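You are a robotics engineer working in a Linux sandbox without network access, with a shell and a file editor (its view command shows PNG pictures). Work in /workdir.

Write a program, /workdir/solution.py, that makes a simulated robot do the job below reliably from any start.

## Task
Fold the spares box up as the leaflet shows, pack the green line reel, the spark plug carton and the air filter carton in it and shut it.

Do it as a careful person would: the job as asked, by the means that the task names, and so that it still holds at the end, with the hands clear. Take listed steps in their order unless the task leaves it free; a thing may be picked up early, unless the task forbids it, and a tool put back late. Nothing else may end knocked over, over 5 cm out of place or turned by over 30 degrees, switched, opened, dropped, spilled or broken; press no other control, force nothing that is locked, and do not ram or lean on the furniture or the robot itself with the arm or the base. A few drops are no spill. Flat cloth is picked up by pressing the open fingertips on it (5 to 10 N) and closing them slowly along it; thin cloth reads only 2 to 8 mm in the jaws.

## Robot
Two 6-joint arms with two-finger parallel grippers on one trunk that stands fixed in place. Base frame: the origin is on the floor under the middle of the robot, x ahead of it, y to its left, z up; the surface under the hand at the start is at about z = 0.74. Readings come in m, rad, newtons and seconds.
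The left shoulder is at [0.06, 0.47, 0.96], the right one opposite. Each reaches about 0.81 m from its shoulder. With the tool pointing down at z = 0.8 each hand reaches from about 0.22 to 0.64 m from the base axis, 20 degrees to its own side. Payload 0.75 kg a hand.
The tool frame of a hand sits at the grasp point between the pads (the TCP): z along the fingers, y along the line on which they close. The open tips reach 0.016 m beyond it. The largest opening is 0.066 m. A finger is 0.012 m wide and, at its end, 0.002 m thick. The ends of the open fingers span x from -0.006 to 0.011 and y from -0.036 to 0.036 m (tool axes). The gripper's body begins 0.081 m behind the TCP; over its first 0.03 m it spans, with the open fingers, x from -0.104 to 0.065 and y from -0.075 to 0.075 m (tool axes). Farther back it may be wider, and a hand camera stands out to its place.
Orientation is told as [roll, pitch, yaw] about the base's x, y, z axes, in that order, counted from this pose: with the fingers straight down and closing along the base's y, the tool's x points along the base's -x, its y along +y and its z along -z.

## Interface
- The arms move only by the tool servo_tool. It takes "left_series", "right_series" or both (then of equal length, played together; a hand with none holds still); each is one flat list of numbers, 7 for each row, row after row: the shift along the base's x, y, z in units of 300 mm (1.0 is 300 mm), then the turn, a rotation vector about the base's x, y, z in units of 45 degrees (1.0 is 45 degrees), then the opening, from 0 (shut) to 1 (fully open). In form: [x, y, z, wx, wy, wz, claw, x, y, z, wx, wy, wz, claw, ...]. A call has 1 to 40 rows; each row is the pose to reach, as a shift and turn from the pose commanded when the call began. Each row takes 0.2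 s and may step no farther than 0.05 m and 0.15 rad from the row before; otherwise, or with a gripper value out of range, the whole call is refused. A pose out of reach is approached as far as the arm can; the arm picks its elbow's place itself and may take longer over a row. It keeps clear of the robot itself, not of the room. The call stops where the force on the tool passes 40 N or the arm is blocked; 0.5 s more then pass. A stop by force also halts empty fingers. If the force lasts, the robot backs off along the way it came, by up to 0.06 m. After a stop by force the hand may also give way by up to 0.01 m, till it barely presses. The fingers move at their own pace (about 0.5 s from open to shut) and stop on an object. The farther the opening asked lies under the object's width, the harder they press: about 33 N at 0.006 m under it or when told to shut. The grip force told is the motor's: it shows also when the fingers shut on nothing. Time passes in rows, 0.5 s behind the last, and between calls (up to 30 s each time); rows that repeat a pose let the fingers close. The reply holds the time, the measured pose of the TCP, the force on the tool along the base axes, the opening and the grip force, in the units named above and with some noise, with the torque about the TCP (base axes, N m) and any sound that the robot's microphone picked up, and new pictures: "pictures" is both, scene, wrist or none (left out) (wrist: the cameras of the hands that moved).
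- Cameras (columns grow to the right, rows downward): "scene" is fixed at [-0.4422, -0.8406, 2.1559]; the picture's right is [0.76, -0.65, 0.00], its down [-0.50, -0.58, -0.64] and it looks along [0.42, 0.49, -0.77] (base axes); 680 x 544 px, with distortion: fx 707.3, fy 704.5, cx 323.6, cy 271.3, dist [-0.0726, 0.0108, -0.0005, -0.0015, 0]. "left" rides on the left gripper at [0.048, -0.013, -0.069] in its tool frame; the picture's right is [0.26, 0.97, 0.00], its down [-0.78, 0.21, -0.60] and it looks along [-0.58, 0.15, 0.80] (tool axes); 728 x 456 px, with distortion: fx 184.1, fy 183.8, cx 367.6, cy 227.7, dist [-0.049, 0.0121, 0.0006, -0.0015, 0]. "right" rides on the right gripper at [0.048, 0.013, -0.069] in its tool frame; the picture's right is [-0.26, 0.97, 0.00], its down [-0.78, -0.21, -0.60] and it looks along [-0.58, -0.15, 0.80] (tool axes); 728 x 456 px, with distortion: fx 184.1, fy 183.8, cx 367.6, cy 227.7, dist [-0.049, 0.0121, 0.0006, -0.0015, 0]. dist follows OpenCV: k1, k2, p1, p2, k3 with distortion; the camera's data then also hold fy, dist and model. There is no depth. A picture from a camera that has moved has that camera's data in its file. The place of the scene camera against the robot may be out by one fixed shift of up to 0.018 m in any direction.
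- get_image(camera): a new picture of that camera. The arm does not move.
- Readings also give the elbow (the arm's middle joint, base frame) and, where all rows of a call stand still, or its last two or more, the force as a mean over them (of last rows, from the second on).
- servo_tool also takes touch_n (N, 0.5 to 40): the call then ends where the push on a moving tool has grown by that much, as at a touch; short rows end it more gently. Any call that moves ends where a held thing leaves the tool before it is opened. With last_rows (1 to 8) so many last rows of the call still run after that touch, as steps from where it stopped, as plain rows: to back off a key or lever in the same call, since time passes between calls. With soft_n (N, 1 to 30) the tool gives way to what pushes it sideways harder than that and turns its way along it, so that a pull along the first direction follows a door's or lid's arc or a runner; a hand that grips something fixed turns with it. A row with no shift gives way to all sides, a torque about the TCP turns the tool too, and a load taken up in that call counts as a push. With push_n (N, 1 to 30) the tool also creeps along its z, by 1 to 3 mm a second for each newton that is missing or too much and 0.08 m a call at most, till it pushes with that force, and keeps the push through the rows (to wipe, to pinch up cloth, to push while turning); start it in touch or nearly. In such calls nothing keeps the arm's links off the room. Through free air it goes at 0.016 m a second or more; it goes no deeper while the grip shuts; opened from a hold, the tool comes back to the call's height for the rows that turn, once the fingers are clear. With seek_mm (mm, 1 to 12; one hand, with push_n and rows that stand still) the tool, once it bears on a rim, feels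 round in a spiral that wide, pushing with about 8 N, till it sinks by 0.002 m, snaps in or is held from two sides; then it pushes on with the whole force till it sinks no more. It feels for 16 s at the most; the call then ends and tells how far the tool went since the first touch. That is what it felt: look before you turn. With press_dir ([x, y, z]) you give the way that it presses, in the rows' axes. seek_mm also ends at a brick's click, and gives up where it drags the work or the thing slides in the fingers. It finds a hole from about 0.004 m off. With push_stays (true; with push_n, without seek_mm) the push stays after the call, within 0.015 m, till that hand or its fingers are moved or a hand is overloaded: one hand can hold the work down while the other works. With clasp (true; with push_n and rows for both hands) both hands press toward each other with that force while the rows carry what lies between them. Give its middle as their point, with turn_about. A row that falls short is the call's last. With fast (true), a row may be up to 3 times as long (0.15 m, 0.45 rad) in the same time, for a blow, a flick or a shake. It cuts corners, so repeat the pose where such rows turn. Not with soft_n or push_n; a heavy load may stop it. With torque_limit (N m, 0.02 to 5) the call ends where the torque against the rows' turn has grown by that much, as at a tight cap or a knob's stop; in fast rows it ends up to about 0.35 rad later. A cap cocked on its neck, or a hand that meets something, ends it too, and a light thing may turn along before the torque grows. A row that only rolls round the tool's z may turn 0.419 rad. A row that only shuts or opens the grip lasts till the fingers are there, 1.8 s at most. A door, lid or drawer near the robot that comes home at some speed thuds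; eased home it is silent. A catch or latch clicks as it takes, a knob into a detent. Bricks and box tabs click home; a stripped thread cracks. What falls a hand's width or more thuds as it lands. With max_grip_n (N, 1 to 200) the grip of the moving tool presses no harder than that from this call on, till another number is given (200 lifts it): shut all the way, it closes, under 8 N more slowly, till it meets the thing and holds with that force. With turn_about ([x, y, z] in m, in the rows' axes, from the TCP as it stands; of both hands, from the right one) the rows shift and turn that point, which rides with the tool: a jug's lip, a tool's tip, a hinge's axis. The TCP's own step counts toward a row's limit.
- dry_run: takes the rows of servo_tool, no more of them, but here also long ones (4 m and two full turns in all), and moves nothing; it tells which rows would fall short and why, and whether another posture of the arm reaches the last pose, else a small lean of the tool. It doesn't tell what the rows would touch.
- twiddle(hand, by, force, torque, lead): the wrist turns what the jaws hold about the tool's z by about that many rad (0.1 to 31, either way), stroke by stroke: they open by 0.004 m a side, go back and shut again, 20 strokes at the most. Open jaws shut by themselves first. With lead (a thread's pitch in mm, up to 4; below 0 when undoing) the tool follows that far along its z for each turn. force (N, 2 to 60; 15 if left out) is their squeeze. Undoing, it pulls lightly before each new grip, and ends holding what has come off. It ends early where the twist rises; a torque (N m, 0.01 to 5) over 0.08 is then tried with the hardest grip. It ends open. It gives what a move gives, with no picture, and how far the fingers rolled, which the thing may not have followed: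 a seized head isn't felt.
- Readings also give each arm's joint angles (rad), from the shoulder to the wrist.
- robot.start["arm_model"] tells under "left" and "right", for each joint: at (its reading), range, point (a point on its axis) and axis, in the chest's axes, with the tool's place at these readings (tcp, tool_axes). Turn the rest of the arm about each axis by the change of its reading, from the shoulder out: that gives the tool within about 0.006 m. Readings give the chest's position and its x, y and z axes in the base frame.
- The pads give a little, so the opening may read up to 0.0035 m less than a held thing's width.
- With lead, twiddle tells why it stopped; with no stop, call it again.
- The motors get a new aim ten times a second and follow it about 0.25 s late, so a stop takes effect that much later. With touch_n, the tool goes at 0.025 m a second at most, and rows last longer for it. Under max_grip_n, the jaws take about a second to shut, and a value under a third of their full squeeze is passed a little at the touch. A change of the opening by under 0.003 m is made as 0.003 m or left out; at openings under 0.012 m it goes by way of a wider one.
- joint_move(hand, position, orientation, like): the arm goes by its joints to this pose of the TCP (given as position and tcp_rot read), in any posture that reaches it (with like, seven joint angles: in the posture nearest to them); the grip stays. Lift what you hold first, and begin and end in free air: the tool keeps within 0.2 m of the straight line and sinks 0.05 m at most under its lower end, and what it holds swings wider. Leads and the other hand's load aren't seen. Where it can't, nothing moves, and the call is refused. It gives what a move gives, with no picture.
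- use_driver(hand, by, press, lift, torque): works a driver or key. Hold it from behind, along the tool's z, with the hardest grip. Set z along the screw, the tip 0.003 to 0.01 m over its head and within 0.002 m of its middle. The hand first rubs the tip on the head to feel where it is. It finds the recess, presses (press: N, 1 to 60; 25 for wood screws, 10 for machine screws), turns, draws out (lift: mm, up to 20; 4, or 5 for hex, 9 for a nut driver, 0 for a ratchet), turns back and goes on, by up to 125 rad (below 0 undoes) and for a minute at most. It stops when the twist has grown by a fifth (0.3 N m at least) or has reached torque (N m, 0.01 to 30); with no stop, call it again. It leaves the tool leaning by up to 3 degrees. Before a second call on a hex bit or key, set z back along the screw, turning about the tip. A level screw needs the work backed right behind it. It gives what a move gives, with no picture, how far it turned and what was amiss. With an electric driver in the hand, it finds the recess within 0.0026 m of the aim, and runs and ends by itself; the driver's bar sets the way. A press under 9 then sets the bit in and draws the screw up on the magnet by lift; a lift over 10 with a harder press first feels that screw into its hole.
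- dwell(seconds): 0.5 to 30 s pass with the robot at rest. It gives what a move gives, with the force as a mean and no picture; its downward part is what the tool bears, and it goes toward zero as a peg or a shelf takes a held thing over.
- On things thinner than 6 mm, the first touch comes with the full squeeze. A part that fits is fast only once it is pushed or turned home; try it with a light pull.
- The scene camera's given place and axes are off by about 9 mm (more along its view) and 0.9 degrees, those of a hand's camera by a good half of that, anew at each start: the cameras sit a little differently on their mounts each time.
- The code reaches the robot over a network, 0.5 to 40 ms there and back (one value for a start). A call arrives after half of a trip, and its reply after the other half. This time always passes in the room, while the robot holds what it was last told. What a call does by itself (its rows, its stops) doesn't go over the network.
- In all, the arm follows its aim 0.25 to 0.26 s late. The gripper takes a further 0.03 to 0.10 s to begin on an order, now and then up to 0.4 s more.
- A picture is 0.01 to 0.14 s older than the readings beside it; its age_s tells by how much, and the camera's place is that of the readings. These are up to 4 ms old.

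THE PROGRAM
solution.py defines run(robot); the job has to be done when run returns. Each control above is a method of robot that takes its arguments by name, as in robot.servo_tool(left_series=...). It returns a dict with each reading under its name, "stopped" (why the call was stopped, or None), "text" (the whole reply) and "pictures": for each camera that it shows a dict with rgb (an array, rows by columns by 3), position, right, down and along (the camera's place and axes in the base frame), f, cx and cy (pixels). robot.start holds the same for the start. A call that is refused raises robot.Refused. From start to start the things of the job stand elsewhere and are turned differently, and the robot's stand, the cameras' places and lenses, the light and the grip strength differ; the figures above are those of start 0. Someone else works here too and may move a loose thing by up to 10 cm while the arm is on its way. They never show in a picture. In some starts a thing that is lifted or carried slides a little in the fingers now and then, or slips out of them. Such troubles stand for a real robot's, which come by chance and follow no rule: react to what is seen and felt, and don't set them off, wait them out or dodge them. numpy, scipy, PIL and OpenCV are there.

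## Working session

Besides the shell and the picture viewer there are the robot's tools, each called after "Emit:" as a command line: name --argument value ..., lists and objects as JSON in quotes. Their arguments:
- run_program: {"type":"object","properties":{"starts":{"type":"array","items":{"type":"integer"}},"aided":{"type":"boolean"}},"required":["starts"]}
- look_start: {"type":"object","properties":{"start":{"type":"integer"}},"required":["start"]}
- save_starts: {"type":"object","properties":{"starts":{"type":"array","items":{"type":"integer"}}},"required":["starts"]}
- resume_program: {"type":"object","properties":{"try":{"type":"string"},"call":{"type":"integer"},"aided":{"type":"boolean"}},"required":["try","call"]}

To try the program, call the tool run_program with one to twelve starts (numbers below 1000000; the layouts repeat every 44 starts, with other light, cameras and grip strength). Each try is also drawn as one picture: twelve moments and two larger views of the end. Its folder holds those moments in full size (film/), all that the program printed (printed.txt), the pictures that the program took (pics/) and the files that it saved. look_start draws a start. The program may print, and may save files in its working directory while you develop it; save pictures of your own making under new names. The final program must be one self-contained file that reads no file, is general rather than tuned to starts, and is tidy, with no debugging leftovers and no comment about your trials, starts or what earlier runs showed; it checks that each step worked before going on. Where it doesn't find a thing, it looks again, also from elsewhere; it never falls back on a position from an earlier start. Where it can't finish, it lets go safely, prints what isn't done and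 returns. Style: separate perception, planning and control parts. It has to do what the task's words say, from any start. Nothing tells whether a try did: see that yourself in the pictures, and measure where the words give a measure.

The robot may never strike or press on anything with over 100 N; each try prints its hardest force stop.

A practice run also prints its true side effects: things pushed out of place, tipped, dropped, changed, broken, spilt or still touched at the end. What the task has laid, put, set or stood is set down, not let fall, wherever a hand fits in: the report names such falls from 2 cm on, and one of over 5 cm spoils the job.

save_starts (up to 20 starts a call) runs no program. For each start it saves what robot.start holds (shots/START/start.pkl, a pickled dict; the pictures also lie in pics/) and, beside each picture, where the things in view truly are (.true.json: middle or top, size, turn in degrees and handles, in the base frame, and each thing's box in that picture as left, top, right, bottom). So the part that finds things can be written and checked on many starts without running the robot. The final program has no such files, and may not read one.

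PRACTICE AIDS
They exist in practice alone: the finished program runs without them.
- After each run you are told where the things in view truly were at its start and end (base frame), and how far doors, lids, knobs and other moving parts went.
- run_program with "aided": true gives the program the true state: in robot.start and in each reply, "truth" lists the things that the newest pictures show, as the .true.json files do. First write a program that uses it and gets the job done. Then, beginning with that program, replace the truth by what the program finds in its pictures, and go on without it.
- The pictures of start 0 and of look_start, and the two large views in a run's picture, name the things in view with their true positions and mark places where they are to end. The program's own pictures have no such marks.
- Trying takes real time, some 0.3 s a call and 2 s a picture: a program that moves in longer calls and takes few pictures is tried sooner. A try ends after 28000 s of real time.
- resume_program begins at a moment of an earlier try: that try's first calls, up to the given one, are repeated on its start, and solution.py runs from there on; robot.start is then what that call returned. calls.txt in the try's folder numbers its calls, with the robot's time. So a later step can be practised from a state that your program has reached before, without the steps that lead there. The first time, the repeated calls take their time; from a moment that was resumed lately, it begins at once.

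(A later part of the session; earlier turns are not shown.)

```bash
cd /workdir; cat p/3_planning.py
```

```text
# ======================================================================================================
# Planning: the fingers' ways for each fold, where the box has to lie, and how to move the spares
# ======================================================================================================

Way = namedtuple('Way', 'pose width force')


def stance(yaw=0, lean=0, tilt=0):
    """A hand that points down, turned by yaw. Lean tips its top away from its camera's side, about the line on
    which the fingers close; tilt tips it along that line, so that the finger of the same sign is the lower."""
    return Rotation.from_euler('yxz', (lean, -tilt, yaw), degrees=True).as_matrix() @ TOOL_DOWN


def way(point, rotation, width=0, finger=0, force=(0, 0, 0)):
    """The fingertips' middle, or the tip of finger 1 or -1, at a point, pushing with a force (N)."""
    tip = TIP + vec(0, finger * width / 2, 0) * MM
    return Way(frame(rotation, vec(*point) * MM - rotation @ tip), width, vec(*force))


def raised(target, height, width=None):
    pose = frame(origin=UP * height * MM) @ target.pose
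    return Way(pose, target.width if width is None else width, np.zeros(3))


def in_frame(base, target):
    return Way(base @ target.pose, target.width, base[:3, :3] @ target.force)


def sweep(first, last, step):
    return np.linspace(first, last, int(np.ceil(abs(last - first) / step)) + 1)[1:]


Hold = namedtuple('Hold', 'hand way')


def hold(hand, point, lean, width=60, force=(0, 0, -22)):
    """A hand that keeps the box in place with its two fingertips, leaning to its own side."""
    return Hold(hand, way(point, stance(90 * OWN_SIDE[hand], lean), width, force=force))


class Step:
    """A step of the folding: who works and who holds, the angles that it should leave and the least that will do."""

    hand, hold, result, least = 'right', None, {}, {}

    def done(self, angles):
        return all(angles[name] >= angle for name, angle in self.least.items())

    def outcomes(self):
        """The sets of angles that the step may leave, whether it worked or not."""
        name, = self.result
        return [{name: angle} for angle in range(0, 125, 3)]

    def key_ways(self):
        return []

    def needs(self):
        """The hands' poses for which there must be room."""
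        return [(self.hand, target) for target in self.key_ways()] + [self.hold]


class Flick(Step):
    """Lifts a flat panel: one finger presses against its cut edge and carries that up along its arc.

    The finger's place is given as its distance out from the hinge and its height."""

    def __init__(self, hinge, out, length, rotation):
        self.hinge, self.out, self.length, self.rotation = vec(*hinge), vec(*out), length, rotation
        self.finger = np.sign(rotation[:2, 1] @ self.out)

    def at(self, distance, height, push=0, press=0, width=FULL_OPENING):
        return way((*(self.hinge + self.out * distance), height), self.rotation, width, self.finger,
                   (*(-self.out * push), -press))

    def hover(self):
        return self.at(self.length, 65)

    def flick(self, edge, floor, push, top):
        """From the finger's tip on the table at height floor, first the preload and then the lift."""
        distance, height = edge
        start = np.degrees(np.arcsin(height / self.length))
        return ([self.at(distance - 2, floor - 1, 3)] * 3 + [self.at(distance - 4, floor, push, 4)] * 3,
                [self.at(self.length * cos(a) - 4, self.length * sin(a) - height + floor, push)
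                 for a in sweep(start, top, 4)],
                [self.at(self.length + 4, self.length * sin(top)), self.hover()])


class Bend(Flick):
    """A panel that is flicked up and then swept far over, since card springs back by two fifths."""

    LIFT = 52

    def __init__(self, crease, hinge, out, length, rotation, holder, peak, result, least):
        super().__init__(hinge, out, length, rotation)
        self.crease, self.hold, self.peak = crease, holder, peak
        self.result, self.least, self.radius = {crease: result}, {crease: least}, length - 9

    def edge(self, angles):
        angle = max(angles[self.crease], 0)
        return self.length * cos(angle) + FACE * sin(angle), self.length * sin(angle)

    def lifted_outcomes(self):
        return [{self.crease: angle} for angle in range(0, 46, 2)]

    def on_face(self, angle, pushing=1):
        width = np.interp(angle, (90, 130), (FULL_OPENING, 30))
        return self.at(self.radius * cos(angle) + FACE * sin(angle), self.radius * sin(angle) - FACE * cos(angle),
                       5 * sin(angle) * pushing, max(-6 * cos(angle), 0) * pushing, width)

    def sweep_over(self, angles, peak):
        distance, height = self.edge(angles)
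        low, start = max(height - 12, 0), max(angles[self.crease], 0)
        rising = [self.at(self.length * cos(a), min(self.radius, self.length * sin(a) - height + low), 5)
                  for a in np.arange(start, 86, 8)]
        return [self.at(distance + 5, low), self.at(distance, low, 2)] + rising + [
            self.on_face(a) for a in sweep(80, peak, 10)]

    def let_go(self, peak):
        free = self.result[self.crease] - 12
        outside = self.length * cos(free) + 3
        return [self.on_face(a, 0) for a in sweep(peak, free, 20)] + [self.at(outside, 42), self.at(outside, 80)]

    def key_ways(self):
        return [self.at(self.length + 5, 0, 13), self.on_face(self.peak)]


class Ear(Step):
    """An ear, gripped by its faces and swung far round its crease."""

    def __init__(self, word, end, holder):
        self.side, self.crease, self.hold = f'{word} side', f'{word} {end} ear', holder
        self.u, self.v = 1 if word == 'far' else -1, 1 if end == 'front' else -1
        self.hand, self.grip, self.peak, result, least = {
            'front': ('left', (25, 33), 152, 86, 72), 'back': ('right', (30, 42), 168, 93, 87)}[end]
        self.result, self.least = {self.crease: result}, {self.crease: least}
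        self.rotation = rot((0, self.u * np.pi / 2, 0)) @ stance(-90 * self.u * self.v)
        self.shoulder = unit(vec(min(-0.6 * self.u, 0), OWN_SIDE[self.hand], 0))

    def at(self, side, angle, width=0):
        place = panel_frames({self.side: side, self.crease: angle})[self.crease]
        point = apply(place, vec(self.u * (81.5 + self.grip[0]), self.v * (68.3 + self.grip[1]), 0) * MM) / MM
        upright = place[:3, :3] @ self.rotation
        return way(point, upright @ rot((0, np.radians(14) * (upright[:, 0] @ -self.shoulder), 0)), width)

    def key_ways(self):
        return [self.at(86, angle, 30 * (angle == 0)) for angle in (0, 45, 90, 125, self.peak)]


class FrontWall(Flick):
    """The front wall is raised and its inner wall rolled over the ears, pinched there, and pressed home."""

    LIFT = 64
    hand, hold = 'left', hold('right', (0, -50, FACE), 28, force=(0, 0, -20))
    result, least = {'front': 90, 'top': 90, 'inner': 90}, {'front': 84, 'top': 75}
    SPRUNG = {'front': 50, 'top': 20, 'inner': 69}

    def __init__(self):
        super().__init__((0, 120), (0, 1), 45, stance(tilt=12))

    def edge(self, angles):
        _, v, z = panel_point('inner', angles, 0, 165)
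        return v - self.hinge[1], max(z, 0)

    def lifted_outcomes(self):
        return [{'front': front, 'top': 0.2 * inner, 'inner': inner} for front in (0, 3, 8) for inner in range(0, 40, 3)]

    def outcomes(self):
        rolled = [{'front': front, 'top': top, 'inner': inner}
                  for front in range(20, 81, 10) for top, inner in ((8, 25), (20, 69), (40, 72))]
        return [self.result] + rolled + self.lifted_outcomes()[::3]

    @staticmethod
    def roller(v, z, tilt, outer=0, press=0):
        """The inner finger at (v, z) with the outer one as far out as given."""
        width = np.clip((outer - v) / cos(tilt), 0, 64)
        return way((40, v, z), stance(0, 15, tilt), width, -1, (0, 0, -press))

    def entry(self, angles):
        """Where the roll begins, and the way up to the top of the front wall."""
        if angles['inner'] > 45:
            return self.roller(105, 85, 30, 150), [self.roller(*point) for point in
                                                   ((92, 58, 30, 140), (68, 60, 30, 120), (57, 58, 30, 109))]
        distance, height = self.edge(angles)
        v, low = self.hinge[1] + distance, max(height - 11, 1)
        rising = [self.roller(71.6 + radius * cos(angle), radius * sin(angle), 30)
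                  for angle, radius in zip(np.linspace(9, 90, 10), np.linspace(78, 69, 10)) if radius * sin(angle) > low]
        return self.roller(v + 10, 50, 30), [self.roller(v + 6, low, 30), self.roller(v - 8, low, 30)] + rising + [
            self.roller(*point) for point in ((70, 69, 30, 122), (62, 67, 30, 116), (54, 62, 30, 106))]

    def roll(self):
        return [self.roller(*point) for point in ((48, 55, 30, 82), (43, 48, 30, 77), (41, 40, 30, 75, 2),
                                                  (44, 32, 28, 74, 3), (51, 25, 25, 74, 4))]

    @staticmethod
    def pinch():
        """The hand comes upright with its fingers told to shut on the double wall."""
        return [way((40, 73, 16), stance(0, 15, tilt), width, 1, (0, 0, -press))._replace(width=0)
                for tilt, press, width in ((25, 5, 18), (25, 5, 18), (15, 8, 13), (5, 10, 9), (0, 8, 9))]

    @staticmethod
    def on_ridge(height, press=0, width=0):
        return way((-55, 66, height), stance(-90, 15, -8), width, force=(0, -0.1 * press, -press))

    def key_ways(self):
        return [self.at(self.length + 5, 0, 13), self.roller(165, 1, 30), self.roll()[2], self.pinch()[-1]]

    def needs(self):
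        return super().needs() + [('right', self.on_ridge(47, 30))]


def on_lid(back, lid, distance, tilt, off=0, push=0, press=0):
    """The shut right fingertips on the lid's outside, at a distance from its hinge."""
    point = panel_point('lid', {'back': back, 'lid': lid}, 0, -116.5 - distance, -FACE - off)
    return way(point, stance(tilt=-tilt), force=(0, push, -press))


class BackWall(Step):
    """The lid is lifted by its flap, so that the fingers get in under it and push the back wall up."""

    hold = hold('left', (0, 66, 48), 38, 50, (0, -5, -18))
    result, least = {'back': 49, 'lid': 40}, {'back': 36}

    def outcomes(self):
        return [{'back': back, 'lid': lid} for back in range(0, 65, 8) for lid in range(0, 62, 6)]

    @staticmethod
    def on_flap(angles, lid, width=0, beyond=0, give=0):
        bent = {'back': angles['back'], 'lid': lid, 'flap': angles['flap'] - give}
        point = panel_point('flap', bent, 0, -263.5 - beyond)
        return way(point, stance(tilt=angles['back'] + lid + angles['flap'] - 90), width)

    def lift_lid(self, angles):
        return [self.on_flap(angles, lid, give=lid / 4) for lid in sweep(angles['lid'], 58, 5)]

    def lower_lid(self, angles):
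        return ([self.on_flap(angles, lid) for lid in (48, 38, 28)] + [self.on_flap(angles, 28, 24)] * 2
                + [self.on_flap(angles, 28, 24, 46)])

    @staticmethod
    def on_wall(angle, radius, tilt, push=0, along=0):
        point = panel_point('back', {'back': angle}, 0, -71.6 - radius, -2.5)
        return way(point, stance(tilt=-tilt),
                   force=(0, push * sin(angle) + along * cos(angle), push * cos(angle) - along * sin(angle)))

    @staticmethod
    def round_lid(angles):
        return [on_lid(angles['back'], angles['lid'], *point) for point in ((175, 35, -35), (160, 45, 20))]

    def creep_under(self, angles):
        if angles['back'] > 14:
            return [on_lid(angles['back'], angles['lid'], 15, 48, 12), self.on_wall(angles['back'] - 5, 43, 48)]
        return [on_lid(*point) for point in ((0, 22, 120, 45, 14), (0, 35, 115, 45, 6), (0, 50, 110, 45), (8, 58, 100, 48),
                                             (12, 63, 60, 48), (12, 66, 25, 48), (14, 66, 3, 48))
                ] + [self.on_wall(14, 43, 48, 0, 3)]

    def push_up(self, angles):
        return [self.on_wall(b, 41, 48 - max(b - 40, 0) / 4, 1 + b / 20, 4 * (1 - b / 90))
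                for b in sweep(max(angles['back'], 14), 92, 8)]

    def let_go(self):
        return [self.on_wall(b, 38, 40) for b in (80, 65, 50, 40)] + [way((0, -150, 55), stance(tilt=-40))]

    def key_ways(self):
        flat = {'back': 0, 'lid': 0, 'flap': 66}
        return [self.on_flap(flat, 0, 22), self.on_flap(flat, 58), self.on_wall(14, 43, 48), self.on_wall(92, 41, 35)]

    def needs(self):
        return super().needs() + [('right', Shut.pressing(91, 12)), ('left', Shut.on_top(48))]


class Shut(Step):
    """The right hand pushes the lid over; the left one straddles the front wall and guides the flap in."""

    GRIP = 40
    result, least = {'back': 90, 'lid': 90}, {'back': 82, 'lid': 83}

    def outcomes(self):
        return [self.result] + [{'back': back, 'lid': lid} for back in range(45, 91, 9) for lid in range(36, 86, 6)]

    @staticmethod
    def guide(v, z, tilt, width=0):
        return way((0, v, z), stance(tilt=tilt), width, 1)

    def approach(self, angles, off):
        return on_lid(angles['back'], angles['lid'], self.GRIP, 48, off)

    def swing(self, angles):
        backs = np.r_[angles['back'], sweep(min(angles['back'], 90), 91, 7)]
        lids = np.maximum(angles['lid'], np.interp(backs, (49, 70, 78, 85, 91), (40, 45, 48, 51, 57)))
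        return [on_lid(back, lid, self.GRIP, np.interp(back, (62, 91), (48, 44)), push=np.interp(back, (49, 70), (0, 2)))
                for back, lid in zip(backs, lids)]

    @classmethod
    def pressing(cls, lid, press):
        return on_lid(91, lid, cls.GRIP, 41, push=3, press=press)

    @staticmethod
    def on_top(height, press=0):
        return way((0, 52, height), stance(tilt=30), force=(0, 0, -press))


def side_wall(word, s, spot, lean, tilt):
    return Bend(f'{word} side', (81.5 * s, -50), (s, 0), 45.5, stance(-90, 15, tilt * s),
                hold('left', (*spot, FACE), lean, force=(5 * s, 0, -26)), peak=152, result=84, least=74)


def wing(word, s, spot, tilt):
    return Bend(f'{word} wing', (77 * s, -192), (s, 0), 38, stance(-90, 12, tilt * s),
                hold('left', (*spot, FACE), 33, force=(5 * s, 0, -26)), peak=164, result=94, least=85)


FOLDS = [
    side_wall('far', 1, (-45, -25), 25, 12),
    side_wall('near', -1, (25, -15), 32, 8),
    Ear('far', 'front', hold('right', (0, -45, FACE), 25, force=(0, 0, -20))),
    Ear('near', 'front', hold('right', (0, -45, FACE), 25, force=(0, 0, -20))),
    FrontWall(),
    Ear('far', 'back', hold('left', (-25, 13, FACE), 25, 40, (0, 0, -20))),
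    Ear('near', 'back', hold('left', (25, 13, FACE), 25, 40, (0, 0, -20))),
    wing('far', 1, (-25, -140), 12),
    wing('near', -1, (15, -140), 8),
    Bend('flap', (0, -249.5), (0, -1), 36.8, stance(tilt=-12), hold('left', (0, -135, FACE), 33, force=(0, -5, -26)),
         peak=112, result=65, least=54),
    BackWall(),
]


class Room:
    """Tells how much room there is for the box and the hands, on this table and within the arms' reach."""

    REACH = 0.585
    BENCH_CORNER = 0.165, 0.835
    LEAFLET_SLOPE, LEAFLET_TOP = 0.55, 0.27

    def __init__(self, table, kinematics):
        self.table, self.kinematics = table, kinematics

    def for_hand(self, hand, target, places, height):
        """The least margin (m) of a way, for each place (x, y, yaw) of the frame in which it is given."""
        spheres = hand_spheres(target.pose, target.width)
        xy, z, radius = placed(places, spheres), spheres[:, 2] + height, spheres[:, 3]
        shoulder = self.kinematics[hand].shoulder
        reach = self.REACH - np.hypot(np.linalg.norm(xy[:, -1] - shoulder[:2], axis=1), z[-1] - shoulder[2])
        x_over, z_over = xy[..., 0] - self.BENCH_CORNER[0], z - self.BENCH_CORNER[1]
        bench = np.where(z_over > 0, np.hypot(np.maximum(x_over, 0), z_over), x_over) - radius - 0.013
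        foot = xy - np.outer(z - TABLE, (self.LEAFLET_SLOPE, 0))
        beside_leaflet = (xy[..., 0] > 0.42) & (foot[..., 0] > 0.36) & (z - radius < TABLE + self.LEAFLET_TOP)
        leaflet = np.where(beside_leaflet, self.table.obstacle_distance(foot) - radius - 0.004, 1)
        on_table = np.where(z < TABLE + 0.012, self.table.rim_distance(xy) - 0.006, 1)
        return np.min([reach, bench.min(1), leaflet.min(1), on_table.min(1)], 0)

    def for_step(self, step, angles, places, spares):
        card = folded(angles)[::5]
        xy = placed(places, card)
        margins = [np.where(xy[..., 0] > 0.3, self.table.obstacle_distance(xy) - 0.004, 1).min(1),
                   self.table.rim_distance(xy).min(1)]
        margins += [np.linalg.norm(xy - spare[:2, 3], axis=2).min(1) - 0.045 for spare in spares.values()]
        return np.min(margins + [self.for_hand(*need, places, TABLE + FACE * MM) for need in step.needs()], 0)

    def place_for(self, steps, angles, place, spares):
        """Where the box should lie for the first of the steps and for as many more as can be; None if it may stay."""
        places = np.r_[place[None], grid(np.arange(0.3, 0.46, 0.005), np.arange(-0.1, 0.09, 0.01),
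                                         np.radians(np.arange(-14, 15, 2)))]
        margin = self.for_step(steps[0], angles, places, spares)
        if margin[0] >= min(0, margin.max() - 0.005):
            return None
        for step, following in zip(steps, steps[1:]):
            angles = {**angles, **step.result}
            further = np.minimum(margin, self.for_step(following, angles, places, spares))
            if further.max() < 0.008:
                break
            margin = further
        return places[np.argmax(np.minimum(margin, 0.03) - 0.02 * np.abs(places[:, 2]))]

    def front_line(self, steps, angles, place):
        """How far to the left the card will reach while it is folded."""
        farthest = placed(place[None], folded(angles))[..., 1].max()
        for k, step in enumerate(steps):
            better = self.place_for(steps[k:], angles, place, {})
            place = place if better is None else better
            farthest = max(farthest, placed(place[None], folded(angles))[..., 1].max())
            angles = {**angles, **step.result}
        return farthest

    def drag_stance(self, hand, points):
        """A stance that leans towards the shoulder by as much as it takes to reach all these points."""
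        to_shoulder = self.kinematics[hand].shoulder[:2] - points
        farthest = max(to_shoulder, key=np.linalg.norm)
        lean = max(np.arcsin(max(np.linalg.norm(farthest) - self.REACH + 0.02, 0) / 0.223), np.radians(15))
        return rot(np.cross(UP, (*unit(farthest), 0)) * lean) @ TOOL_DOWN


def drag_spots(angles):
    """Where the two hands press on the card to slide it."""
    lies_flat = max(angles[name] for name in ('front', 'top', 'inner')) < 5
    return {'left': vec(0, 140 if lies_flat else 5, FACE), 'right': vec(0, -165, FACE)}


def rest_way(hand, place):
    """Where a hand waits, with a view of the whole box."""
    y = max(place[1] + 0.17, 0.12) if hand == 'left' else np.clip(place[1] - 0.22, -0.28, -0.15)
    return way(vec(np.clip(place[0] + 0.02, 0.33, 0.44), y, TABLE + 0.17) / MM, stance(tilt=15 * OWN_SIDE[hand]), 66)


def survey_way(hand, far):
    point = vec(0.44 if far else 0.3, 0.15 if hand == 'left' else -0.18, TABLE + 0.2)
    return way(point / MM, stance(lean=-15 * far), FULL_OPENING)


SLOTS = {FILTER: (-30, 22, 0), REEL: (-30, -27, 0), PLUG: (36, -5, 90)}


def slot_frame(box, name):
    u, v, yaw = SLOTS[name]
    return box @ level_frame(u * MM, v * MM, np.radians(yaw), FACE * MM)


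def is_packed(box, name, spare):
    corners = apply(inverse(box) @ spare, spare_corners(name)) / MM
    return np.abs(corners[:, 0]).max() < 72 and -62 < corners[:, 1].min() and corners[:, 1].max() < 54


Carry = namedtuple('Carry', 'grip size target')


class Carrier:
    """Chooses how the left hand takes a spare, so that it fits in both where it takes it and where it puts it."""

    def __init__(self, room, belief, spares):
        self.room, self.spares = room, spares
        inward = np.cross(UP, OUTLINE_ALONG)
        sheets = [folded(belief.angles, OUTLINE + inward * depth * MM)[::2] for depth in (0, 15)]
        self.card = apply(belief.box, np.concatenate(sheets))
        self.standing = self.card[self.card[:, 2] > TABLE + 0.008]

    @staticmethod
    def grips(name):
        """Ways of holding a spare, in its own frame, each with the size between the fingers; the plainest first."""
        length, width, _ = SIZES[name]
        yaws = {REEL: np.arange(0, 360, 30), PLUG: (0, 180), FILTER: (0, 90, 180, 270)}[name]
        choices = sorted(grid(yaws, np.arange(-35, 36, 7), (0, -7, 7)), key=lambda c: abs(c[1] - 7) + 4 * abs(c[2]))
        for yaw, lean, tilt in choices:
            rotation, size = stance(yaw, lean, tilt), length if yaw % 180 else width
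            yield way((*(rotation[:2, 2] * 6), 6 + 5 * sin(abs(lean))), rotation, min(size + 24, FULL_OPENING)), size

    def fits(self, name, target, width):
        target = target._replace(width=width)
        others = [apply(place, spare_corners(other)) for other, place in self.spares.items() if other != name]
        points = np.concatenate([self.standing] + others)
        for height in (0, 30, 60):
            lifted = raised(target, height)
            if self.room.for_hand('left', lifted, np.zeros((1, 3)), 0)[0] < 0.002:
                return False
            if len(points) and clearance(hand_spheres(lifted.pose, width), np.c_[points, np.zeros(len(points))]) < 0.003:
                return False
        arm = self.room.kinematics['left']
        q, miss = arm.posture(target.pose, arm.home)
        return miss < MM and abs(q[5]) < 2.9

    def plan(self, name, targets):
        """A carry to the first of the target frames that can be served, or None."""
        turns = [frame(rot(UP * turn)) for turn in np.radians(np.arange(0, 360, 30 if name == REEL else 180))]
        grips = [(grip, size) for grip, size in self.grips(name)
                 if self.fits(name, in_frame(self.spares[name], grip), grip.width)][:40]
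        for target in targets:
            for grip, size in grips:
                for turned in sorted((target @ turn for turn in turns), key=lambda t: gap(t, self.spares[name])[1]):
                    if self.fits(name, in_frame(turned, grip), size + 10):
                        return Carry(grip, size, turned)
        return None

    def parking_frames(self, name, line):
        """Free places on the table beyond a line in y, the handiest first."""
        spots, here = grid(np.arange(0.26, 0.56, 0.01), np.arange(line, 0.45, 0.01)), self.spares[name]
        margins = [self.room.table.rim_distance(spots) - 0.045, self.room.table.obstacle_distance(spots) - 0.05,
                   np.linalg.norm(spots[:, None] - self.card[:, :2], axis=2).min(1) - 0.06]
        margins += [np.linalg.norm(spots - place[:2, 3], axis=1) - 0.085
                    for other, place in self.spares.items() if other != name]
        cost = (np.linalg.norm(spots - here[:2, 3], axis=1) + np.abs(spots[:, 0] - 0.38)
                - 10 * np.minimum(np.min(margins, 0), 0))
        yaw = rotvec(here[:3, :3])[2]
        return [level_frame(*spots[k], yaw + turn, TABLE) for k in np.argsort(cost)[:6] for turn in (0, np.pi / 2)]
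```

```bash
cd /workdir; cat p/4_control.py
```

```text
# ======================================================================================================
# Control: the arms
# ======================================================================================================

class Arm:
    """Keeps track of one arm, and turns wanted postures into commands that make up for friction and sag."""

    SLACK = vec(5, 10.5, 8, 3.3, 2.6, 6.3) * 1e-3

    def __init__(self, hand, start):
        self.hand, self.kinematics = hand, Kinematics(start, hand)
        self.read(start)
        self.command, self.aim, self.opening = self.pose, self.q, min(self.width, FULL_OPENING)
        self.heading, self.sag = np.zeros(6), vec(0, -10, -4, 0, 0, 0) * 1e-3
        self.astray = True

    def read(self, reply):
        turn = Rotation.from_euler('xyz', reply[self.hand + '_tcp_rot']).as_matrix()
        self.pose = frame(turn @ TOOL_DOWN, reply[self.hand + '_position'])
        self.q = self.kinematics.solve(self.pose, np.array(reply[self.hand + '_joint angles'])[Kinematics.USED])[0]
        self.width = reply[self.hand + '_width'] / MM

    def path(self, targets, joint_error, step, turn):
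        """The postures and openings, row by row, that lead through ways given in the base frame."""
        kinematics, rows = self.kinematics, []
        q, pose, width = self.aim, kinematics.forward(self.aim), self.opening
        for target in targets:
            goal, miss = kinematics.posture(target.pose, q + joint_error)
            if miss > 0.006:
                raise Trouble(f'the {self.hand} hand cannot reach far enough')
            goal = goal - joint_error + kinematics.wind_up(goal, target.force)
            goal_pose, start, change = kinematics.forward(goal), q, np.abs(goal - q)
            distance, angle = gap(pose, goal_pose)
            count = int(np.ceil(max(1, distance / step, angle / turn, change[5] / turn)))
            for share in np.arange(1, count + 1) / count:
                blend = start + (goal - start) * share
                turned = kinematics.forward(blend) if change[5] > 0.8 else between(pose, goal_pose, share)
                q = kinematics.solve(frame(turned[:3, :3], between(pose, goal_pose, share)[:3, 3]), blend)[0]
                rows.append((q, width + (target.width - width) * share))
            pose, width = goal_pose, target.width
        return rows

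    def series(self, rows):
        """The numbers for servo_tool; the arm is then taken to be at the last row."""
        numbers, origin = [], self.command
        for q, width in rows:
            self.heading = np.clip(self.heading + (q - self.aim) / 1.5e-3, -1, 1)
            self.aim, self.opening, self.command = q, width, self.command_for(q)
            numbers += [*(self.command[:3, 3] - origin[:3, 3]) / 0.3,
                        *rotvec(self.command[:3, :3] @ origin[:3, :3].T) / (np.pi / 4), width / FULL_OPENING]
        return [float(number) for number in numbers]

    def command_for(self, q):
        return self.kinematics.forward(q + self.sag + self.SLACK * self.heading)

    def learn_sag(self, before):
        """After a move through free air, joints that slid, or stuck short of their aim, tell their sag."""
        error = self.q - self.aim
        telling = ((self.q - before) * self.heading > 1.5e-3) | (error * self.heading < 0)
        self.sag -= 0.5 * telling * (np.abs(self.heading) > 0.9) * np.clip(error, -0.02, 0.02)


class Rig:
    """Both arms and their cameras. Ways are in the box frame unless another base is given."""

    WORLD = np.eye(4)

    def __init__(self, robot):
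        self.robot, self.belief, self.table, self.clicks = robot, Belief(), None, 0
        self.arms = {hand: Arm(hand, robot.start) for hand in HANDS}
        self.cameras = {hand: Camera(hand, arm.kinematics, robot.start['pictures'][hand], arm.pose)
                        for hand, arm in self.arms.items()}

    def call(self, method, hands, **arguments):
        """Calls the robot. If it stops short, the hands' commanded poses are no longer known."""
        try:
            reply = getattr(self.robot, method)(**arguments)
            problem = reply['stopped'] or ('a pose is out of reach' if 'out of reach' in reply['text'] else None)
            self.clicks += str(reply.get('heard')).count('click')
            for arm in self.arms.values():
                arm.read(reply)
        except self.robot.Refused as refusal:
            problem = str(refusal)
        if problem:
            for hand in hands:
                self.arms[hand].astray = True
            raise Trouble(problem)

    def dwell(self, seconds):
        self.call('dwell', (), seconds=seconds)

    def picture(self, hand):
        return View(self.robot.get_image(camera=hand)['pictures'][hand], self.cameras[hand], self.arms[hand].q)

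    def look(self, *hands, outcomes=()):
        views = [self.picture(hand) for hand in hands]
        self.belief = track_box(self.belief, views, self.table, outcomes)
        return views

    def tool(self, hand):
        arm = self.arms[hand]
        return arm.kinematics.forward(arm.q + self.belief.joint_error(hand))

    def tip(self, hand, finger=0):
        """A fingertip's place in the box frame."""
        point = TIP + vec(0, finger * self.arms[hand].width / 2, 0) * MM
        return apply(inverse(self.belief.box) @ self.tool(hand), point) / MM

    def move(self, ways, base=None, step=30, turn=0.11, free=False, **options):
        """Takes each hand through its ways, by so many mm and rad a row. Free says that it touches nothing."""
        base = self.belief.box if base is None else base
        paths = {hand: self.arms[hand].path([in_frame(base, target) for target in targets],
                                            self.belief.joint_error(hand), step * MM, turn)
                 for hand, targets in ways.items()}
        count = max(map(len, paths.values()))
        paths = {hand: rows + rows[-1:] * (count - len(rows)) for hand, rows in paths.items()}
        self.keep_apart(paths, count)
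        for first in range(0, count, 40):
            before = {hand: self.arms[hand].q for hand in paths}
            series = {hand + '_series': self.arms[hand].series(rows[first:first + 40]) for hand, rows in paths.items()}
            self.call('servo_tool', paths, pictures='none', **series, **options)
            for hand in paths if free else ():
                self.arms[hand].learn_sag(before[hand])

    def keep_apart(self, paths, count):
        def bulk(hand, row):
            arm = self.arms[hand]
            q, width = paths[hand][row] if hand in paths else (arm.q, arm.width)
            return arm_spheres(arm.kinematics, q + self.belief.joint_error(hand), width)

        gaps = [clearance(bulk('left', row), bulk('right', row)) for row in range(count)]
        if min(gaps) < min(gaps[0], 0) - 0.003:
            raise Trouble('the hands would meet')

    def settle(self, hand, target, base=None):
        """Moves through free air, and makes up for what the hand falls short."""
        goal, arm = (self.belief.box if base is None else base) @ target.pose, self.arms[hand]
        self.move({hand: [target]}, base, free=True)
        for _ in range(2):
            distance, angle = gap(self.tool(hand), goal)
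            if distance < 0.8 * MM and angle < 0.008:
                break
            arm.aim, arm.heading = arm.q, np.zeros(6)
            self.move({hand: [target]}, base, free=True)

    def set_fingers(self, hand, width, rows=3, **options):
        arm = self.arms[hand]
        arm.opening = width
        self.call('servo_tool', [hand], pictures='none', **{hand + '_series': arm.series([(arm.aim, width)] * rows)},
                  **options)
        return arm.width

    def jump(self, hand, q):
        """Goes to a posture by the joints, which also makes the commanded pose known."""
        arm = self.arms[hand]
        command, like = arm.command_for(q), np.zeros(7)
        like[Kinematics.USED] = q
        self.call('joint_move', [hand], hand=hand, position=command[:3, 3].tolist(), like=like.tolist(),
                  orientation=Rotation.from_matrix(command[:3, :3] @ TOOL_DOWN).as_euler('xyz').tolist())
        arm.command, arm.aim, arm.astray = command, q, False

    def press(self, hand, target):
        """Comes down on the card and keeps pushing there until the hand is lifted."""
        arm, force = self.arms[hand], self.belief.box[:3, :3] @ target.force
        self.move({hand: [raised(target, 10)]}, free=True)
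        self.move({hand: [raised(target, -2)]}, step=5)
        heading = unit(arm.kinematics.jacobian(arm.q, TIP)[1][:3] @ arm.kinematics.wind_up(arm.q, force))
        arm.astray = True
        self.set_fingers(hand, target.width, 4, push_n=float(force @ heading), push_stays=True,
                         press_dir=heading.tolist())

    def lift(self, hand, height=75, width=None):
        """Goes straight up from wherever the hand is commanded to be."""
        arm = self.arms[hand]
        arm.opening = arm.opening if width is None else width
        rows = [(0, 0, z * MM / 0.3, 0, 0, 0, arm.opening / FULL_OPENING) for z in (0, 0, *sweep(0, height, 25))]
        self.call('servo_tool', [hand], pictures='none', **{hand + '_series': np.ravel(rows).tolist()})
        arm.heading = np.sign(np.linalg.solve(arm.kinematics.jacobian(arm.q)[1], vec(0, 0, 1, 0, 0, 0)))
        self.jump(hand, arm.q)

    def rest(self, *hands):
        for hand in hands:
            if self.arms[hand].astray:
                self.lift(hand)
            self.move({hand: [rest_way(hand, self.belief.place)]}, self.WORLD, free=True, max_grip_n=200)

    def arrive(self, hand, hover, outcomes=()):
        """Goes to a place over the box and looks at it from there."""
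        for _ in range(2):
            box = self.belief.box
            self.move({hand: [hover]}, free=True)
            self.look(hand, outcomes=outcomes)
            shift = gap(box @ hover.pose, self.belief.box @ hover.pose)[0]
            if shift > 0.035:
                raise Trouble('the box has moved')
            if shift < 0.012:
                break
```

```bash
cd /workdir; cat p/5_job.py
```

```text
# ======================================================================================================
# Control: the job
# ======================================================================================================

class Job:
    """Folds, packs and shuts; each step is checked by sight and is tried again if it fell short."""

    TRIES = 4

    def __init__(self, robot):
        self.rig, self.room, self.spares = Rig(robot), None, {}
        self.folds = {Bend: self.bend, Ear: self.swing_ear, FrontWall: self.roll_front, BackWall: self.raise_back}

    @property
    def angles(self):
        return self.rig.belief.angles

    def tasks(self):
        """What is to be done, in order: a name, and an action that takes the number of earlier tries."""
        tasks = [('finding the box and the spares', self.survey), ('making room for the box', self.clear_table)]
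        for k, step in enumerate(FOLDS):
            tasks.append((f'folding the {next(iter(step.result))}', lambda tries, k=k: self.fold(FOLDS[k:], tries)))
        for name in SLOTS:
            tasks.append((f'packing the {name}', lambda tries, name=name: self.pack(name)))
        return tasks + [('shutting the box', self.shut)]

    def carry_out(self, tasks):
        for k, (_, action) in enumerate(tasks):
            for tries in range(self.TRIES):
                try:
                    action(tries)
                    break
                except Trouble as trouble:
                    reason = trouble
                    self.withdraw()
            else:
                print(f'Not done ({reason}):', ', '.join(name for name, _ in tasks[k:]))
                return

    def withdraw(self):
        """Lets go and takes both hands clear, the one that does not hold the box down first."""
        rig = self.rig
        for hand in sorted(HANDS, key=lambda hand: rig.arms[hand].astray) * 2:
            arm = rig.arms[hand]
            try:
                if arm.astray or apply(arm.pose, TIP)[2] < TABLE + 0.1:
                    rig.lift(hand, width=min(arm.width + 14, FULL_OPENING))
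                rig.rest(hand)
            except Trouble:
                continue
        rig.belief.unsettle()

    # Looking about

    def survey(self, tries):
        rig, views = self.rig, {hand: [] for hand in HANDS}
        for far in (0, 1):
            for hand in sorted(HANDS, key=lambda hand: -OWN_SIDE[hand] * rig.arms[hand].pose[1, 3]):
                arm, target = rig.arms[hand], raised(survey_way(hand, far), 20 * tries)
                if arm.astray:
                    rig.jump(hand, arm.kinematics.posture(target.pose, arm.q)[0])
                rig.move({hand: [target]}, rig.WORLD, free=True)
            for hand in HANDS:
                views[hand].append(rig.picture(hand))
        for hand in HANDS:
            rig.cameras[hand].calibrate(views[hand])
        views = views['right'] + views['left']
        anywhere = grid(np.arange(0.26, 0.58, 0.015), np.arange(-0.38, 0.14, 0.015), np.radians(np.arange(-180, 180, 7.5)))
        belief, support = locate_box(Belief(), views[:2] + views[2:3], anywhere)
        if support < 250:
            raise Trouble('the box is not to be seen')
        rig.table = TableMap(belief, views)
        rig.belief, self.room = belief, Room(rig.table, {hand: arm.kinematics for hand, arm in rig.arms.items()})
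        self.spares = {}
        self.spot_spares(views)
        for name in set(SLOTS) - set(self.spares):
            self.seek(name)
        rig.table.discount(self.spares)

    def spot_spares(self, views, names=SLOTS):
        """Notes the spares that these pictures show whole, and returns their names."""
        seen = []
        for name in names:
            sightings = [see_spare(self.rig.belief, view, name, self.rig.table) for view in views]
            place, misfit = min(filter(None, sightings), key=lambda sighting: sighting[1], default=(None, 1))
            if misfit < 3.5 * MM:
                self.spares[name] = place
                seen.append(name)
        return seen

    def seek(self, name):
        """Looks for a spare from one place after another."""
        for x, y, z in ((330, 200, 200), (440, 200, 200), (270, 120, 200), (380, 300, 220), (480, 90, 200), (380, 50, 230)):
            self.rig.move({'left': [way((x, y, TABLE / MM + z), stance(lean=-10), FULL_OPENING)]}, Rig.WORLD, free=True)
            if self.spot_spares([self.rig.picture('left')], [name]):
                return
        raise Trouble(f'the {name} is not to be seen')

    # Moving things

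    def carry(self, name, targets, height):
        """Takes a spare and sets it down in one of the frames that targets(carrier) offers."""
        rig = self.rig

        def plan():
            carrier = Carrier(self.room, rig.belief, self.spares)
            return carrier.plan(name, targets(carrier))

        carry = plan()
        for hover in (85, 30):
            for _ in range(3):
                if carry is None:
                    return False
                before = self.spares[name]
                rig.move({'left': [raised(carry.grip, hover, FULL_OPENING)]}, before, free=True)
                if not self.spot_spares([rig.picture('left')], [name]):
                    if hover == 30:
                        break
                    self.seek(name)
                self.spares[name] = nearest_alike(name, self.spares[name], before)
                shift, turn = gap(before, self.spares[name])
                if shift < 0.012 and turn < 0.15:
                    break
                rig.move({'left': [raised(carry.grip, 85, FULL_OPENING)]}, before, free=True)
                carry = plan()
            else:
                raise Trouble(f'the {name} keeps moving')
        self.pick_up(name, carry)
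        self.put_down(name, carry, height)
        return True

    def pick_up(self, name, carry):
        rig = self.rig
        rig.settle('left', raised(carry.grip, 22), self.spares[name])
        rig.move({'left': [carry.grip]}, self.spares[name], step=8)
        if abs(rig.set_fingers('left', 0, 6, max_grip_n=7) - carry.size) > 5:
            raise Trouble(f'the {name} is not between the fingers')

    def put_down(self, name, carry, height):
        rig, held = self.rig, carry.grip._replace(width=0)
        start, end = in_frame(self.spares[name], held), in_frame(carry.target, held)
        rig.move({'left': [raised(start, height), raised(end, height)]}, rig.WORLD, step=20, free=True)
        if rig.arms['left'].width < carry.size - 6:
            raise Trouble(f'the {name} slipped out')
        rig.settle('left', raised(end, height), rig.WORLD)
        rig.move({'left': [raised(end, 12)]}, rig.WORLD, step=12)
        rig.move({'left': [raised(end, -2)]}, rig.WORLD, step=4)
        self.spares[name] = carry.target
        width = min(carry.size + 10, FULL_OPENING)
        rig.set_fingers('left', width, max_grip_n=200)
        rig.move({'left': [raised(end, 25, width), raised(end, 85, width)]}, rig.WORLD, step=15)

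    def park(self, name, line):
        if not self.carry(name, lambda carrier: carrier.parking_frames(name, line), 35):
            raise Trouble(f'there is no way to move the {name}')

    def clear_table(self, tries):
        """Moves the spares that lie where the box has to go."""
        rig = self.rig
        line = self.room.front_line(FOLDS, self.angles, rig.belief.place) + 0.06
        rig.rest('right')
        for _ in range(6):
            rig.rest('left')
            self.spot_spares(rig.look('left', 'right'))
            in_the_way = [name for name, place in self.spares.items() if place[1, 3] < line]
            if not in_the_way:
                return
            self.park(max(in_the_way, key=lambda name: self.spares[name][1, 3]), line + 0.01)
        raise Trouble('the spares stay in the way')

    def drag(self, place):
        """Slides the box to a place with one fingertip of each hand."""
        rig, spots = self.rig, drag_spots(self.angles)
        goal = level_frame(*place, rig.belief.box[2, 3])
        stances = {hand: self.room.drag_stance(hand, np.array([apply(box, spot * MM)[:2] for box in (rig.belief.box, goal)]))
                   for hand, spot in spots.items()}

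        def at(hand, box, height=0, force=(0, 0, 0)):
            return way(apply(box, spots[hand] * MM) / MM + UP * height, stances[hand], force=force)

        for hand in HANDS:
            rig.arrive(hand, in_frame(inverse(rig.belief.box), at(hand, rig.belief.box, 75)._replace(width=40)))
        box = rig.belief.box
        rig.move({hand: [at(hand, box, 10)] for hand in HANDS}, rig.WORLD, free=True)
        rig.move({hand: [at(hand, box, 0, (0, 0, -9))] for hand in HANDS}, rig.WORLD, step=5)
        ends = {hand: apply(rig.tool(hand), TIP) + apply(goal, spot * MM) - apply(box, spot * MM)
                for hand, spot in spots.items()}
        rig.move({hand: [at(hand, between(box, goal, share), 0, (0, 0, -9)) for share in sweep(0, 1, 0.125)]
                  for hand in HANDS}, rig.WORLD, step=15)
        extra = {hand: np.zeros(3) for hand in HANDS}
        for _ in range(3):
            short = {hand: (ends[hand] - apply(rig.tool(hand), TIP)) * (1, 1, 0) for hand in HANDS}
            if max(map(np.linalg.norm, short.values())) < 0.003:
                break
            extra = {hand: np.clip(extra[hand] + short[hand], -0.03, 0.03) for hand in HANDS}
            rig.move({hand: [at(hand, frame(origin=extra[hand]) @ goal, 0, (0, 0, -9))] for hand in HANDS},
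                     rig.WORLD, step=6)
        rig.move({hand: [at(hand, goal), at(hand, goal, 75)] for hand in HANDS}, rig.WORLD)
        rig.belief.expect_place(place)
        rig.rest(*HANDS)
        rig.look(*HANDS)

    # Folding

    def fold(self, steps, tries):
        rig, step = self.rig, steps[0]
        if tries:
            rig.look(*HANDS, outcomes=step.outcomes())
            if step.done(self.angles):
                return
        for _ in range(3):
            place = self.room.place_for(steps, self.angles, rig.belief.place, self.spares)
            if place is None:
                break
            self.drag(place)
        holder, target = step.hold
        rig.arrive(holder, raised(target, max(80 - apply(target.pose, TIP)[2] / MM, 50)))
        rig.press(holder, target)
        rig.belief.unsettle()
        self.folds[type(step)](step, tries)
        rig.rest(step.hand, holder)
        self.check(step)

    def check(self, step):
        self.rig.belief.unsettle()
        self.spot_spares(self.rig.look(*HANDS, outcomes=step.outcomes()))
        if not step.done(self.angles):
            raise Trouble(f'the {next(iter(step.result))} sprang back')

    def flick(self, step):
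        """Lifts the panel's edge until a finger gets under it, harder each time."""
        rig, hand = self.rig, step.hand
        rig.arrive(hand, step.hover())
        for push in (13, 16, 19, 22, None):
            distance, height = edge = step.edge(self.angles)
            if height > 6.5:
                return
            if push is None:
                raise Trouble('an edge will not lift')
            rig.settle(hand, step.at(distance + 5, height + 8))
            rig.move({hand: [step.at(distance + 4, -4.5)]}, step=4)
            floor = max(rig.tip(hand, step.finger)[2], -4)
            for targets, pace in zip(step.flick(edge, floor, push, step.LIFT), (8, 8, 15)):
                rig.move({hand: targets}, step=pace)
            rig.belief.unsettle()
            rig.arrive(hand, step.hover(), step.lifted_outcomes())

    def bend(self, step, tries):
        rig, peak = self.rig, min(step.peak + 6 * tries, 176)
        self.flick(step)
        distance, height = step.edge(self.angles)
        rig.settle(step.hand, step.at(distance + 7, height + 8))
        rig.move({step.hand: step.sweep_over(self.angles, peak)}, step=8)
        rig.dwell(5)
        rig.move({step.hand: step.let_go(peak)})

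    def swing_ear(self, step, tries):
        rig, hand, peak = self.rig, step.hand, min(step.peak + 5 * tries, 174)
        rig.arrive(hand, raised(step.at(self.angles[step.side], self.angles[step.crease], 40), 55))
        side, angle, free = self.angles[step.side], self.angles[step.crease], step.result[step.crease]
        rig.settle(hand, step.at(side, angle, 30))
        if not 0.8 < rig.set_fingers(hand, 0) < 7:
            raise Trouble('an ear is not between the fingers')
        side = np.clip(side, 84, 89)
        rig.move({hand: [step.at(side, a) for a in sweep(angle, peak, 7)]}, turn=0.135)
        rig.dwell(4)
        loose = step.at(side, free, 25)
        rig.move({hand: [step.at(side, a) for a in sweep(peak, free, 7)] + [loose] * 3 + [raised(loose, 55)]}, turn=0.135)

    def roll_front(self, step, tries):
        rig = self.rig
        if self.angles['inner'] <= 45:
            self.flick(step)
        hover, rising = step.entry(self.angles)
        rig.arrive('left', hover)
        rig.settle('left', rising[0] if self.angles['inner'] <= 45 else hover)
        rig.move({'left': rising + step.roll()}, step=7)
        rig.arms['left'].opening = 0
        rig.move({'left': step.pinch()}, turn=0.05)
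        rig.set_fingers('left', 0, 2, max_grip_n=10)
        rig.belief.expect_angles({'front': 90, 'top': 60, 'inner': 119})
        rig.lift('right', 90)
        rig.arrive('right', step.on_ridge(85, width=50))
        rig.settle('right', step.on_ridge(57))
        clicks = rig.clicks
        for press in (10, 18, 26, 32, 38, 42):
            rig.move({'right': [step.on_ridge(47, press)] * 4}, step=6)
            if rig.clicks > clicks:
                break
        rig.move({'right': [step.on_ridge(47), step.on_ridge(90)]}, step=15)
        rig.rest('right')
        rig.set_fingers('left', 30, max_grip_n=200)
        rig.lift('left')

    def raise_back(self, step, tries):
        rig = self.rig
        if self.angles['lid'] < 18:
            rig.arrive('right', step.on_flap(self.angles, self.angles['lid'], 40, 70))
            angles = self.angles
            rig.settle('right', step.on_flap(angles, angles['lid'], 22))
            if not 0.8 < rig.set_fingers('right', 0) < 7:
                raise Trouble('the flap is not between the fingers')
            rig.move({'right': step.lift_lid(angles)}, step=15)
            rig.dwell(2)
            rig.move({'right': step.lower_lid(angles)}, step=20)
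            rig.belief.expect_angles({'back': 1, 'lid': 26})
        rig.move({'right': step.round_lid(self.angles)}, free=True)
        rig.move({'right': step.creep_under(self.angles)}, step=10)
        rig.move({'right': step.push_up(self.angles)}, step=8)
        rig.dwell(4)
        rig.move({'right': step.let_go()}, step=12)

    # Packing and shutting

    def pack(self, name):
        rig = self.rig
        for _ in range(3):
            rig.rest('left')
            if name not in self.spot_spares(rig.look(*HANDS)):
                self.seek(name)
            if is_packed(rig.belief.box, name, self.spares[name]):
                return
            if not self.carry(name, lambda carrier: [slot_frame(rig.belief.box, name)], 62):
                self.park(name, rig.belief.place[1] + 0.15)
        raise Trouble(f'the {name} is not in the box')

    def shut(self, tries):
        rig, step = self.rig, Shut()
        rig.look(*HANDS, outcomes=step.outcomes())
        if step.done(self.angles):
            return
        rig.arrive('left', step.guide(110, 70, 45, 40))
        rig.settle('left', step.guide(82, 40, 52, 16))
        rig.move({'left': [step.guide(72.5, 40, 52, 16)]}, step=4)
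        rig.arrive('right', step.approach(self.angles, 70)._replace(width=40))
        rig.settle('right', step.approach(self.angles, 8))
        rig.move({'right': step.swing(self.angles)}, step=5)
        rig.move({'left': [step.guide(72.5, 40, 30, 17)]}, turn=0.05)
        for lid, press in ((72, 3), (82, 8)):
            rig.move({'right': [step.pressing(lid, press)] * 2}, step=5)
        rig.move({'left': [step.guide(82, 46, 40, 17), step.guide(95, 60, 40, 17)]}, step=6)
        rig.move({'right': [step.pressing(91, 12)] * 2}, step=5)
        rig.move({'left': [step.guide(80, 75, 30), step.on_top(70)]})
        rig.move({'left': [step.on_top(48, 12)] * 3}, step=5)
        rig.move({'right': [step.pressing(91, 0), raised(step.pressing(91, 0), 60)]}, step=15)
        rig.move({'left': [step.on_top(48), step.on_top(100)]}, step=10)
        rig.rest(*HANDS)
        rig.dwell(5)
        self.check(step)


def run(robot):
    job = Job(robot)
    job.carry_out(job.tasks())
```

```bash
cd /workdir; cat plib.py t18.py t19.py tools.py mk.sh; ls x src; cat x/e21.py
```

```text
import glob,tools,time,pickle,sys
for _f in sorted(glob.glob('/workdir/p/[1-9]*.py')): exec(compile(open(_f).read(),_f,'exec'))
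np.set_printoptions(precision=1,suppress=True,linewidth=200)
def startviews(s):
    out={}
    for h in HANDS:
        k=Kinematics(s,h); T=frame(Rotation.from_euler('xyz',s[h+'_tcp_rot']).as_matrix()@TOOL_DOWN,s[h+'_position']); q=k.solve(T,np.array(s[h+'_joint angles'])[k.USED])[0]
        c=Camera(h,k,s['pictures'][h],T); v=View(s['pictures'][h],c,q); v.share=c.calibrate([v]); out[h]=v
    return out
def overlay(v,b):
    im=v.colour[...,::-1].astype(np.uint8).copy(); P=apply(b.box_in_camera(v),folded(b.angles)); 
    for p in v.project(P[P[:,2]>.02]): 
        if abs(p).max()<2000: cv2.circle(im,tuple(np.round(p*4).astype(int)),3,(255,0,255),-1,shift=2)
    return im[::-1,::-1].copy()
exec(open('plib.py').read())
for i in map(int,sys.argv[1:]):
    s=tools.start(i); V=startviews(s); b=Belief(); t=time.time(); vs=[V['right'],V['left']]
    b,n=locate_box(b,vs,grid(np.arange(.26,.58,.015),np.arange(-.36,.1,.015),np.radians(np.arange(-180,180,7.5)))); T=tools.truth(i)
    B=T['spares box']; e=np.r_[(b.place[:2]-B['centre'][:2])*1000,(np.degrees(b.place[2])-B['yaw']+360)%360-180]
    M=TableMap(b,vs); o=[]; S={}
    for name in SIZES:
        r=find_spare(V['left'],b.camera_pose(V['left']),name,M)
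        if r is None or name not in T: o.append('-'); continue
        S[name]=r[0]; o.append('%s %.0f (%.1f)'%(np.round((r[0][:2,3]-T[name]['centre'][:2])*1000),0 if name==REEL else (np.degrees(rotvec(r[0][:3,:3])[2])-T[name]['yaw']+90)%180-90,r[1]*1000))
    M.discount(S); pickle.dump((b,M,S),open('/tmp/map%d.pkl'%i,'wb'))
    print(i,np.round(e),n,' | '.join(o))
exec(open('plib.py').read())
ims=[]
for i in range(44):
    b,M,S=pickle.load(open('/tmp/map%d.pkl'%i,'rb')); im=np.zeros((*M.SHAPE,3),np.uint8); im[M.top>0]=(90,140,90); im[M.to_obstacle<=0]=(255,255,255)
    for P,c in [(apply(b.box,folded(b.angles)),(120,190,230))]+[(apply(T,spare_corners(n)),(0,0,255)) for n,T in S.items()]:
        q=np.round((P[:,:2]-M.CORNER)/M.CELL).astype(int); im[q[:,0],q[:,1]]=c
    im[25,::4]=im[100,::4]=(255,0,0); im[::4,165]=(255,0,0)
    im=im[::-1,::-1].copy(); cv2.putText(im,str(i),(4,20),0,.7,(0,0,255),2); ims.append(im)
cv2.imwrite('v/a.png',tools.grid(ims,6,.9))
import cv2, numpy as np, json, glob, pickle
def grid(ims, cols, scale=1.0):
    h=max(i.shape[0] for i in ims); w=max(i.shape[1] for i in ims)
    rows=(len(ims)+cols-1)//cols
    out=np.zeros((rows*h,cols*w,3),np.uint8)
    for k,i in enumerate(ims):
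        if i.ndim==2: i=cv2.cvtColor(i,cv2.COLOR_GRAY2BGR)
        out[(k//cols)*h:(k//cols)*h+i.shape[0],(k%cols)*w:(k%cols)*w+i.shape[1]]=i
    if scale!=1: out=cv2.resize(out,None,fx=scale,fy=scale,interpolation=cv2.INTER_AREA if scale<1 else cv2.INTER_CUBIC)
    return out
def project(cam,P):
    P=np.asarray(P,float); Rm=np.array([cam['right'],cam['down'],cam['along']],float)
    q=(P-np.array(cam['position']))@Rm.T
    x=q[...,0]/q[...,2]; y=q[...,1]/q[...,2]; k1,k2,p1,p2,k3=cam['dist']; r=x*x+y*y
    s=1+k1*r+k2*r*r+k3*r**3
    return np.stack([cam['f']*(x*s+2*p1*x*y+p2*(r+2*x*x))+cam['cx'],cam['fy']*(y*s+p1*(r+2*y*y)+2*p2*x*y)+cam['cy']],-1)
def truth(i):
    th={}
    for c in ['scene','left','right']:
        for t in json.load(open(f'shots/{i}/pics/000_{c}.true.json'))['things']: th[t['name']]=t
    return th
def start(i): return pickle.load(open(f'shots/{i}/start.pkl','rb'))
def lastrun(k=-1): return sorted(glob.glob('runs/*'))[k]
def sheet(cam,ns=None,run=None,crop=None,cols=4,scale=1,gamma=.75,flip=True):
    L=pickle.load(open((run or lastrun())+'/log.pkl','rb')); ims=[]
    for n,r in L:
        if cam in r['pictures'] and (ns is None or n in ns):
            im=r['pictures'][cam]['rgb'][...,::-1]
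            if cam!='scene' and flip: im=im[::-1,::-1]
            if crop: im=im[crop[1]:crop[3],crop[0]:crop[2]]
            im=cv2.resize((255*(im/255.)**gamma).astype(np.uint8),None,fx=scale,fy=scale,interpolation=cv2.INTER_CUBIC if scale>1 else cv2.INTER_AREA)
            cv2.putText(im,str(n),(4,18),0,.6,(0,0,255),2); ims.append(im)
    return grid(ims,min(cols,len(ims)))
def stack(*a):
    w=max(i.shape[1] for i in a); cv2.imwrite('v/a.png',np.vstack([np.pad(i,((0,0),(0,w-i.shape[1]),(0,0))) for i in a]))
#!/bin/bash
cd /workdir; cat src/geom.py src/percep.py src/kin.py src/arm.py src/body.py x/base2.py "$@" > solution.py; python3 -m py_compile solution.py
src:
arm.py
body.py
geom.py
kin.py
percep.py

x:
base.py
base2.py
e1.py
e10.py
e11.py
e12.py
e13.py
e14.py
e15.py
e16.py
e17.py
e18.py
e19.py
e2.py
e20.py
e21.py
e3.py
e4.py
e5.py
e6.py
e7.py
e8.py
e9.py
ops.py
ops2.py
def run(robot):
  g=Rig(robot,8,'062_start8'); h='right'
  try:
    release(g,'left',.04); Lp=lambda v,z,lean,w=0: g.P((0,v,z),tilt(rpy(0,0,0),(0,1),lean),w,1)
    g.go(left=[Lp(110,70,45,40)],free=True); g.calib('left'); g.settle('left',*Lp(82,40,52,16)); g.go(left=[Lp(72.5,40,52,16)],step=.004); g.show('left')
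    P=lambda *a,**k: lid_point(g,*a,**k); s=40; b,l=g.ang['back'],g.ang['lid']
    def look(tag): g.pic('left'); g.angles(tag)
    g.go(right=[P(b,l,s,48,25)]); g.settle(h,*P(b,l,s,48,8))
    for way in([P(b,l,s,48),P(55,41,s,48,F=(1,0)),P(62,42,s,48,F=(1,0)),P(70,45,s,47,F=(2,0)),P(78,48,s,46,F=(2,0))],[P(85,51,s,45,F=(2,0)),P(91,57,s,44,F=(2,0))]):
        g.go(right=way,step=.005); g.show(h); look('')
    g.go(left=[Lp(72.5,40,40,16.5),Lp(72.5,40,30,17)],turn=.05,pics='wrist'); g.show('left'); g.angles('in')
    for l,N in((72,3),(82,8),(82,16)):
        g.go(right=[P(91,l,s,41,F=(3,N))]*2,step=.005); g.show(h); look('N%d'%N)
        if g.ang['lid']>78: break
    g.go(left=[Lp(82,46,40,17),Lp(95,60,40,17)],step=.006,pics='wrist'); g.angles('left off')
    g.go(right=[P(91,91,s,39,F=(3,12))]*2,step=.005); look('down')
    if g.ang['lid']>85:
      g.go(left=[Lp(80,75,30),Lp(52,70,30)]); T,w=Lp(52,48,30); T[:3,3]+=give(g,'left',(0,0,-12)); g.go(left=[(T,w)]*3,step=.005,pics='wrist'); g.show('left'); g.angles('press')
    release(g,'right',.09); g.pic('right'); g.angles('right off'); release(g,'left',.09); look('left off'); robot.dwell(seconds=10); g.pic('scene'); g.angles('end')
  finally: g.save()
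```

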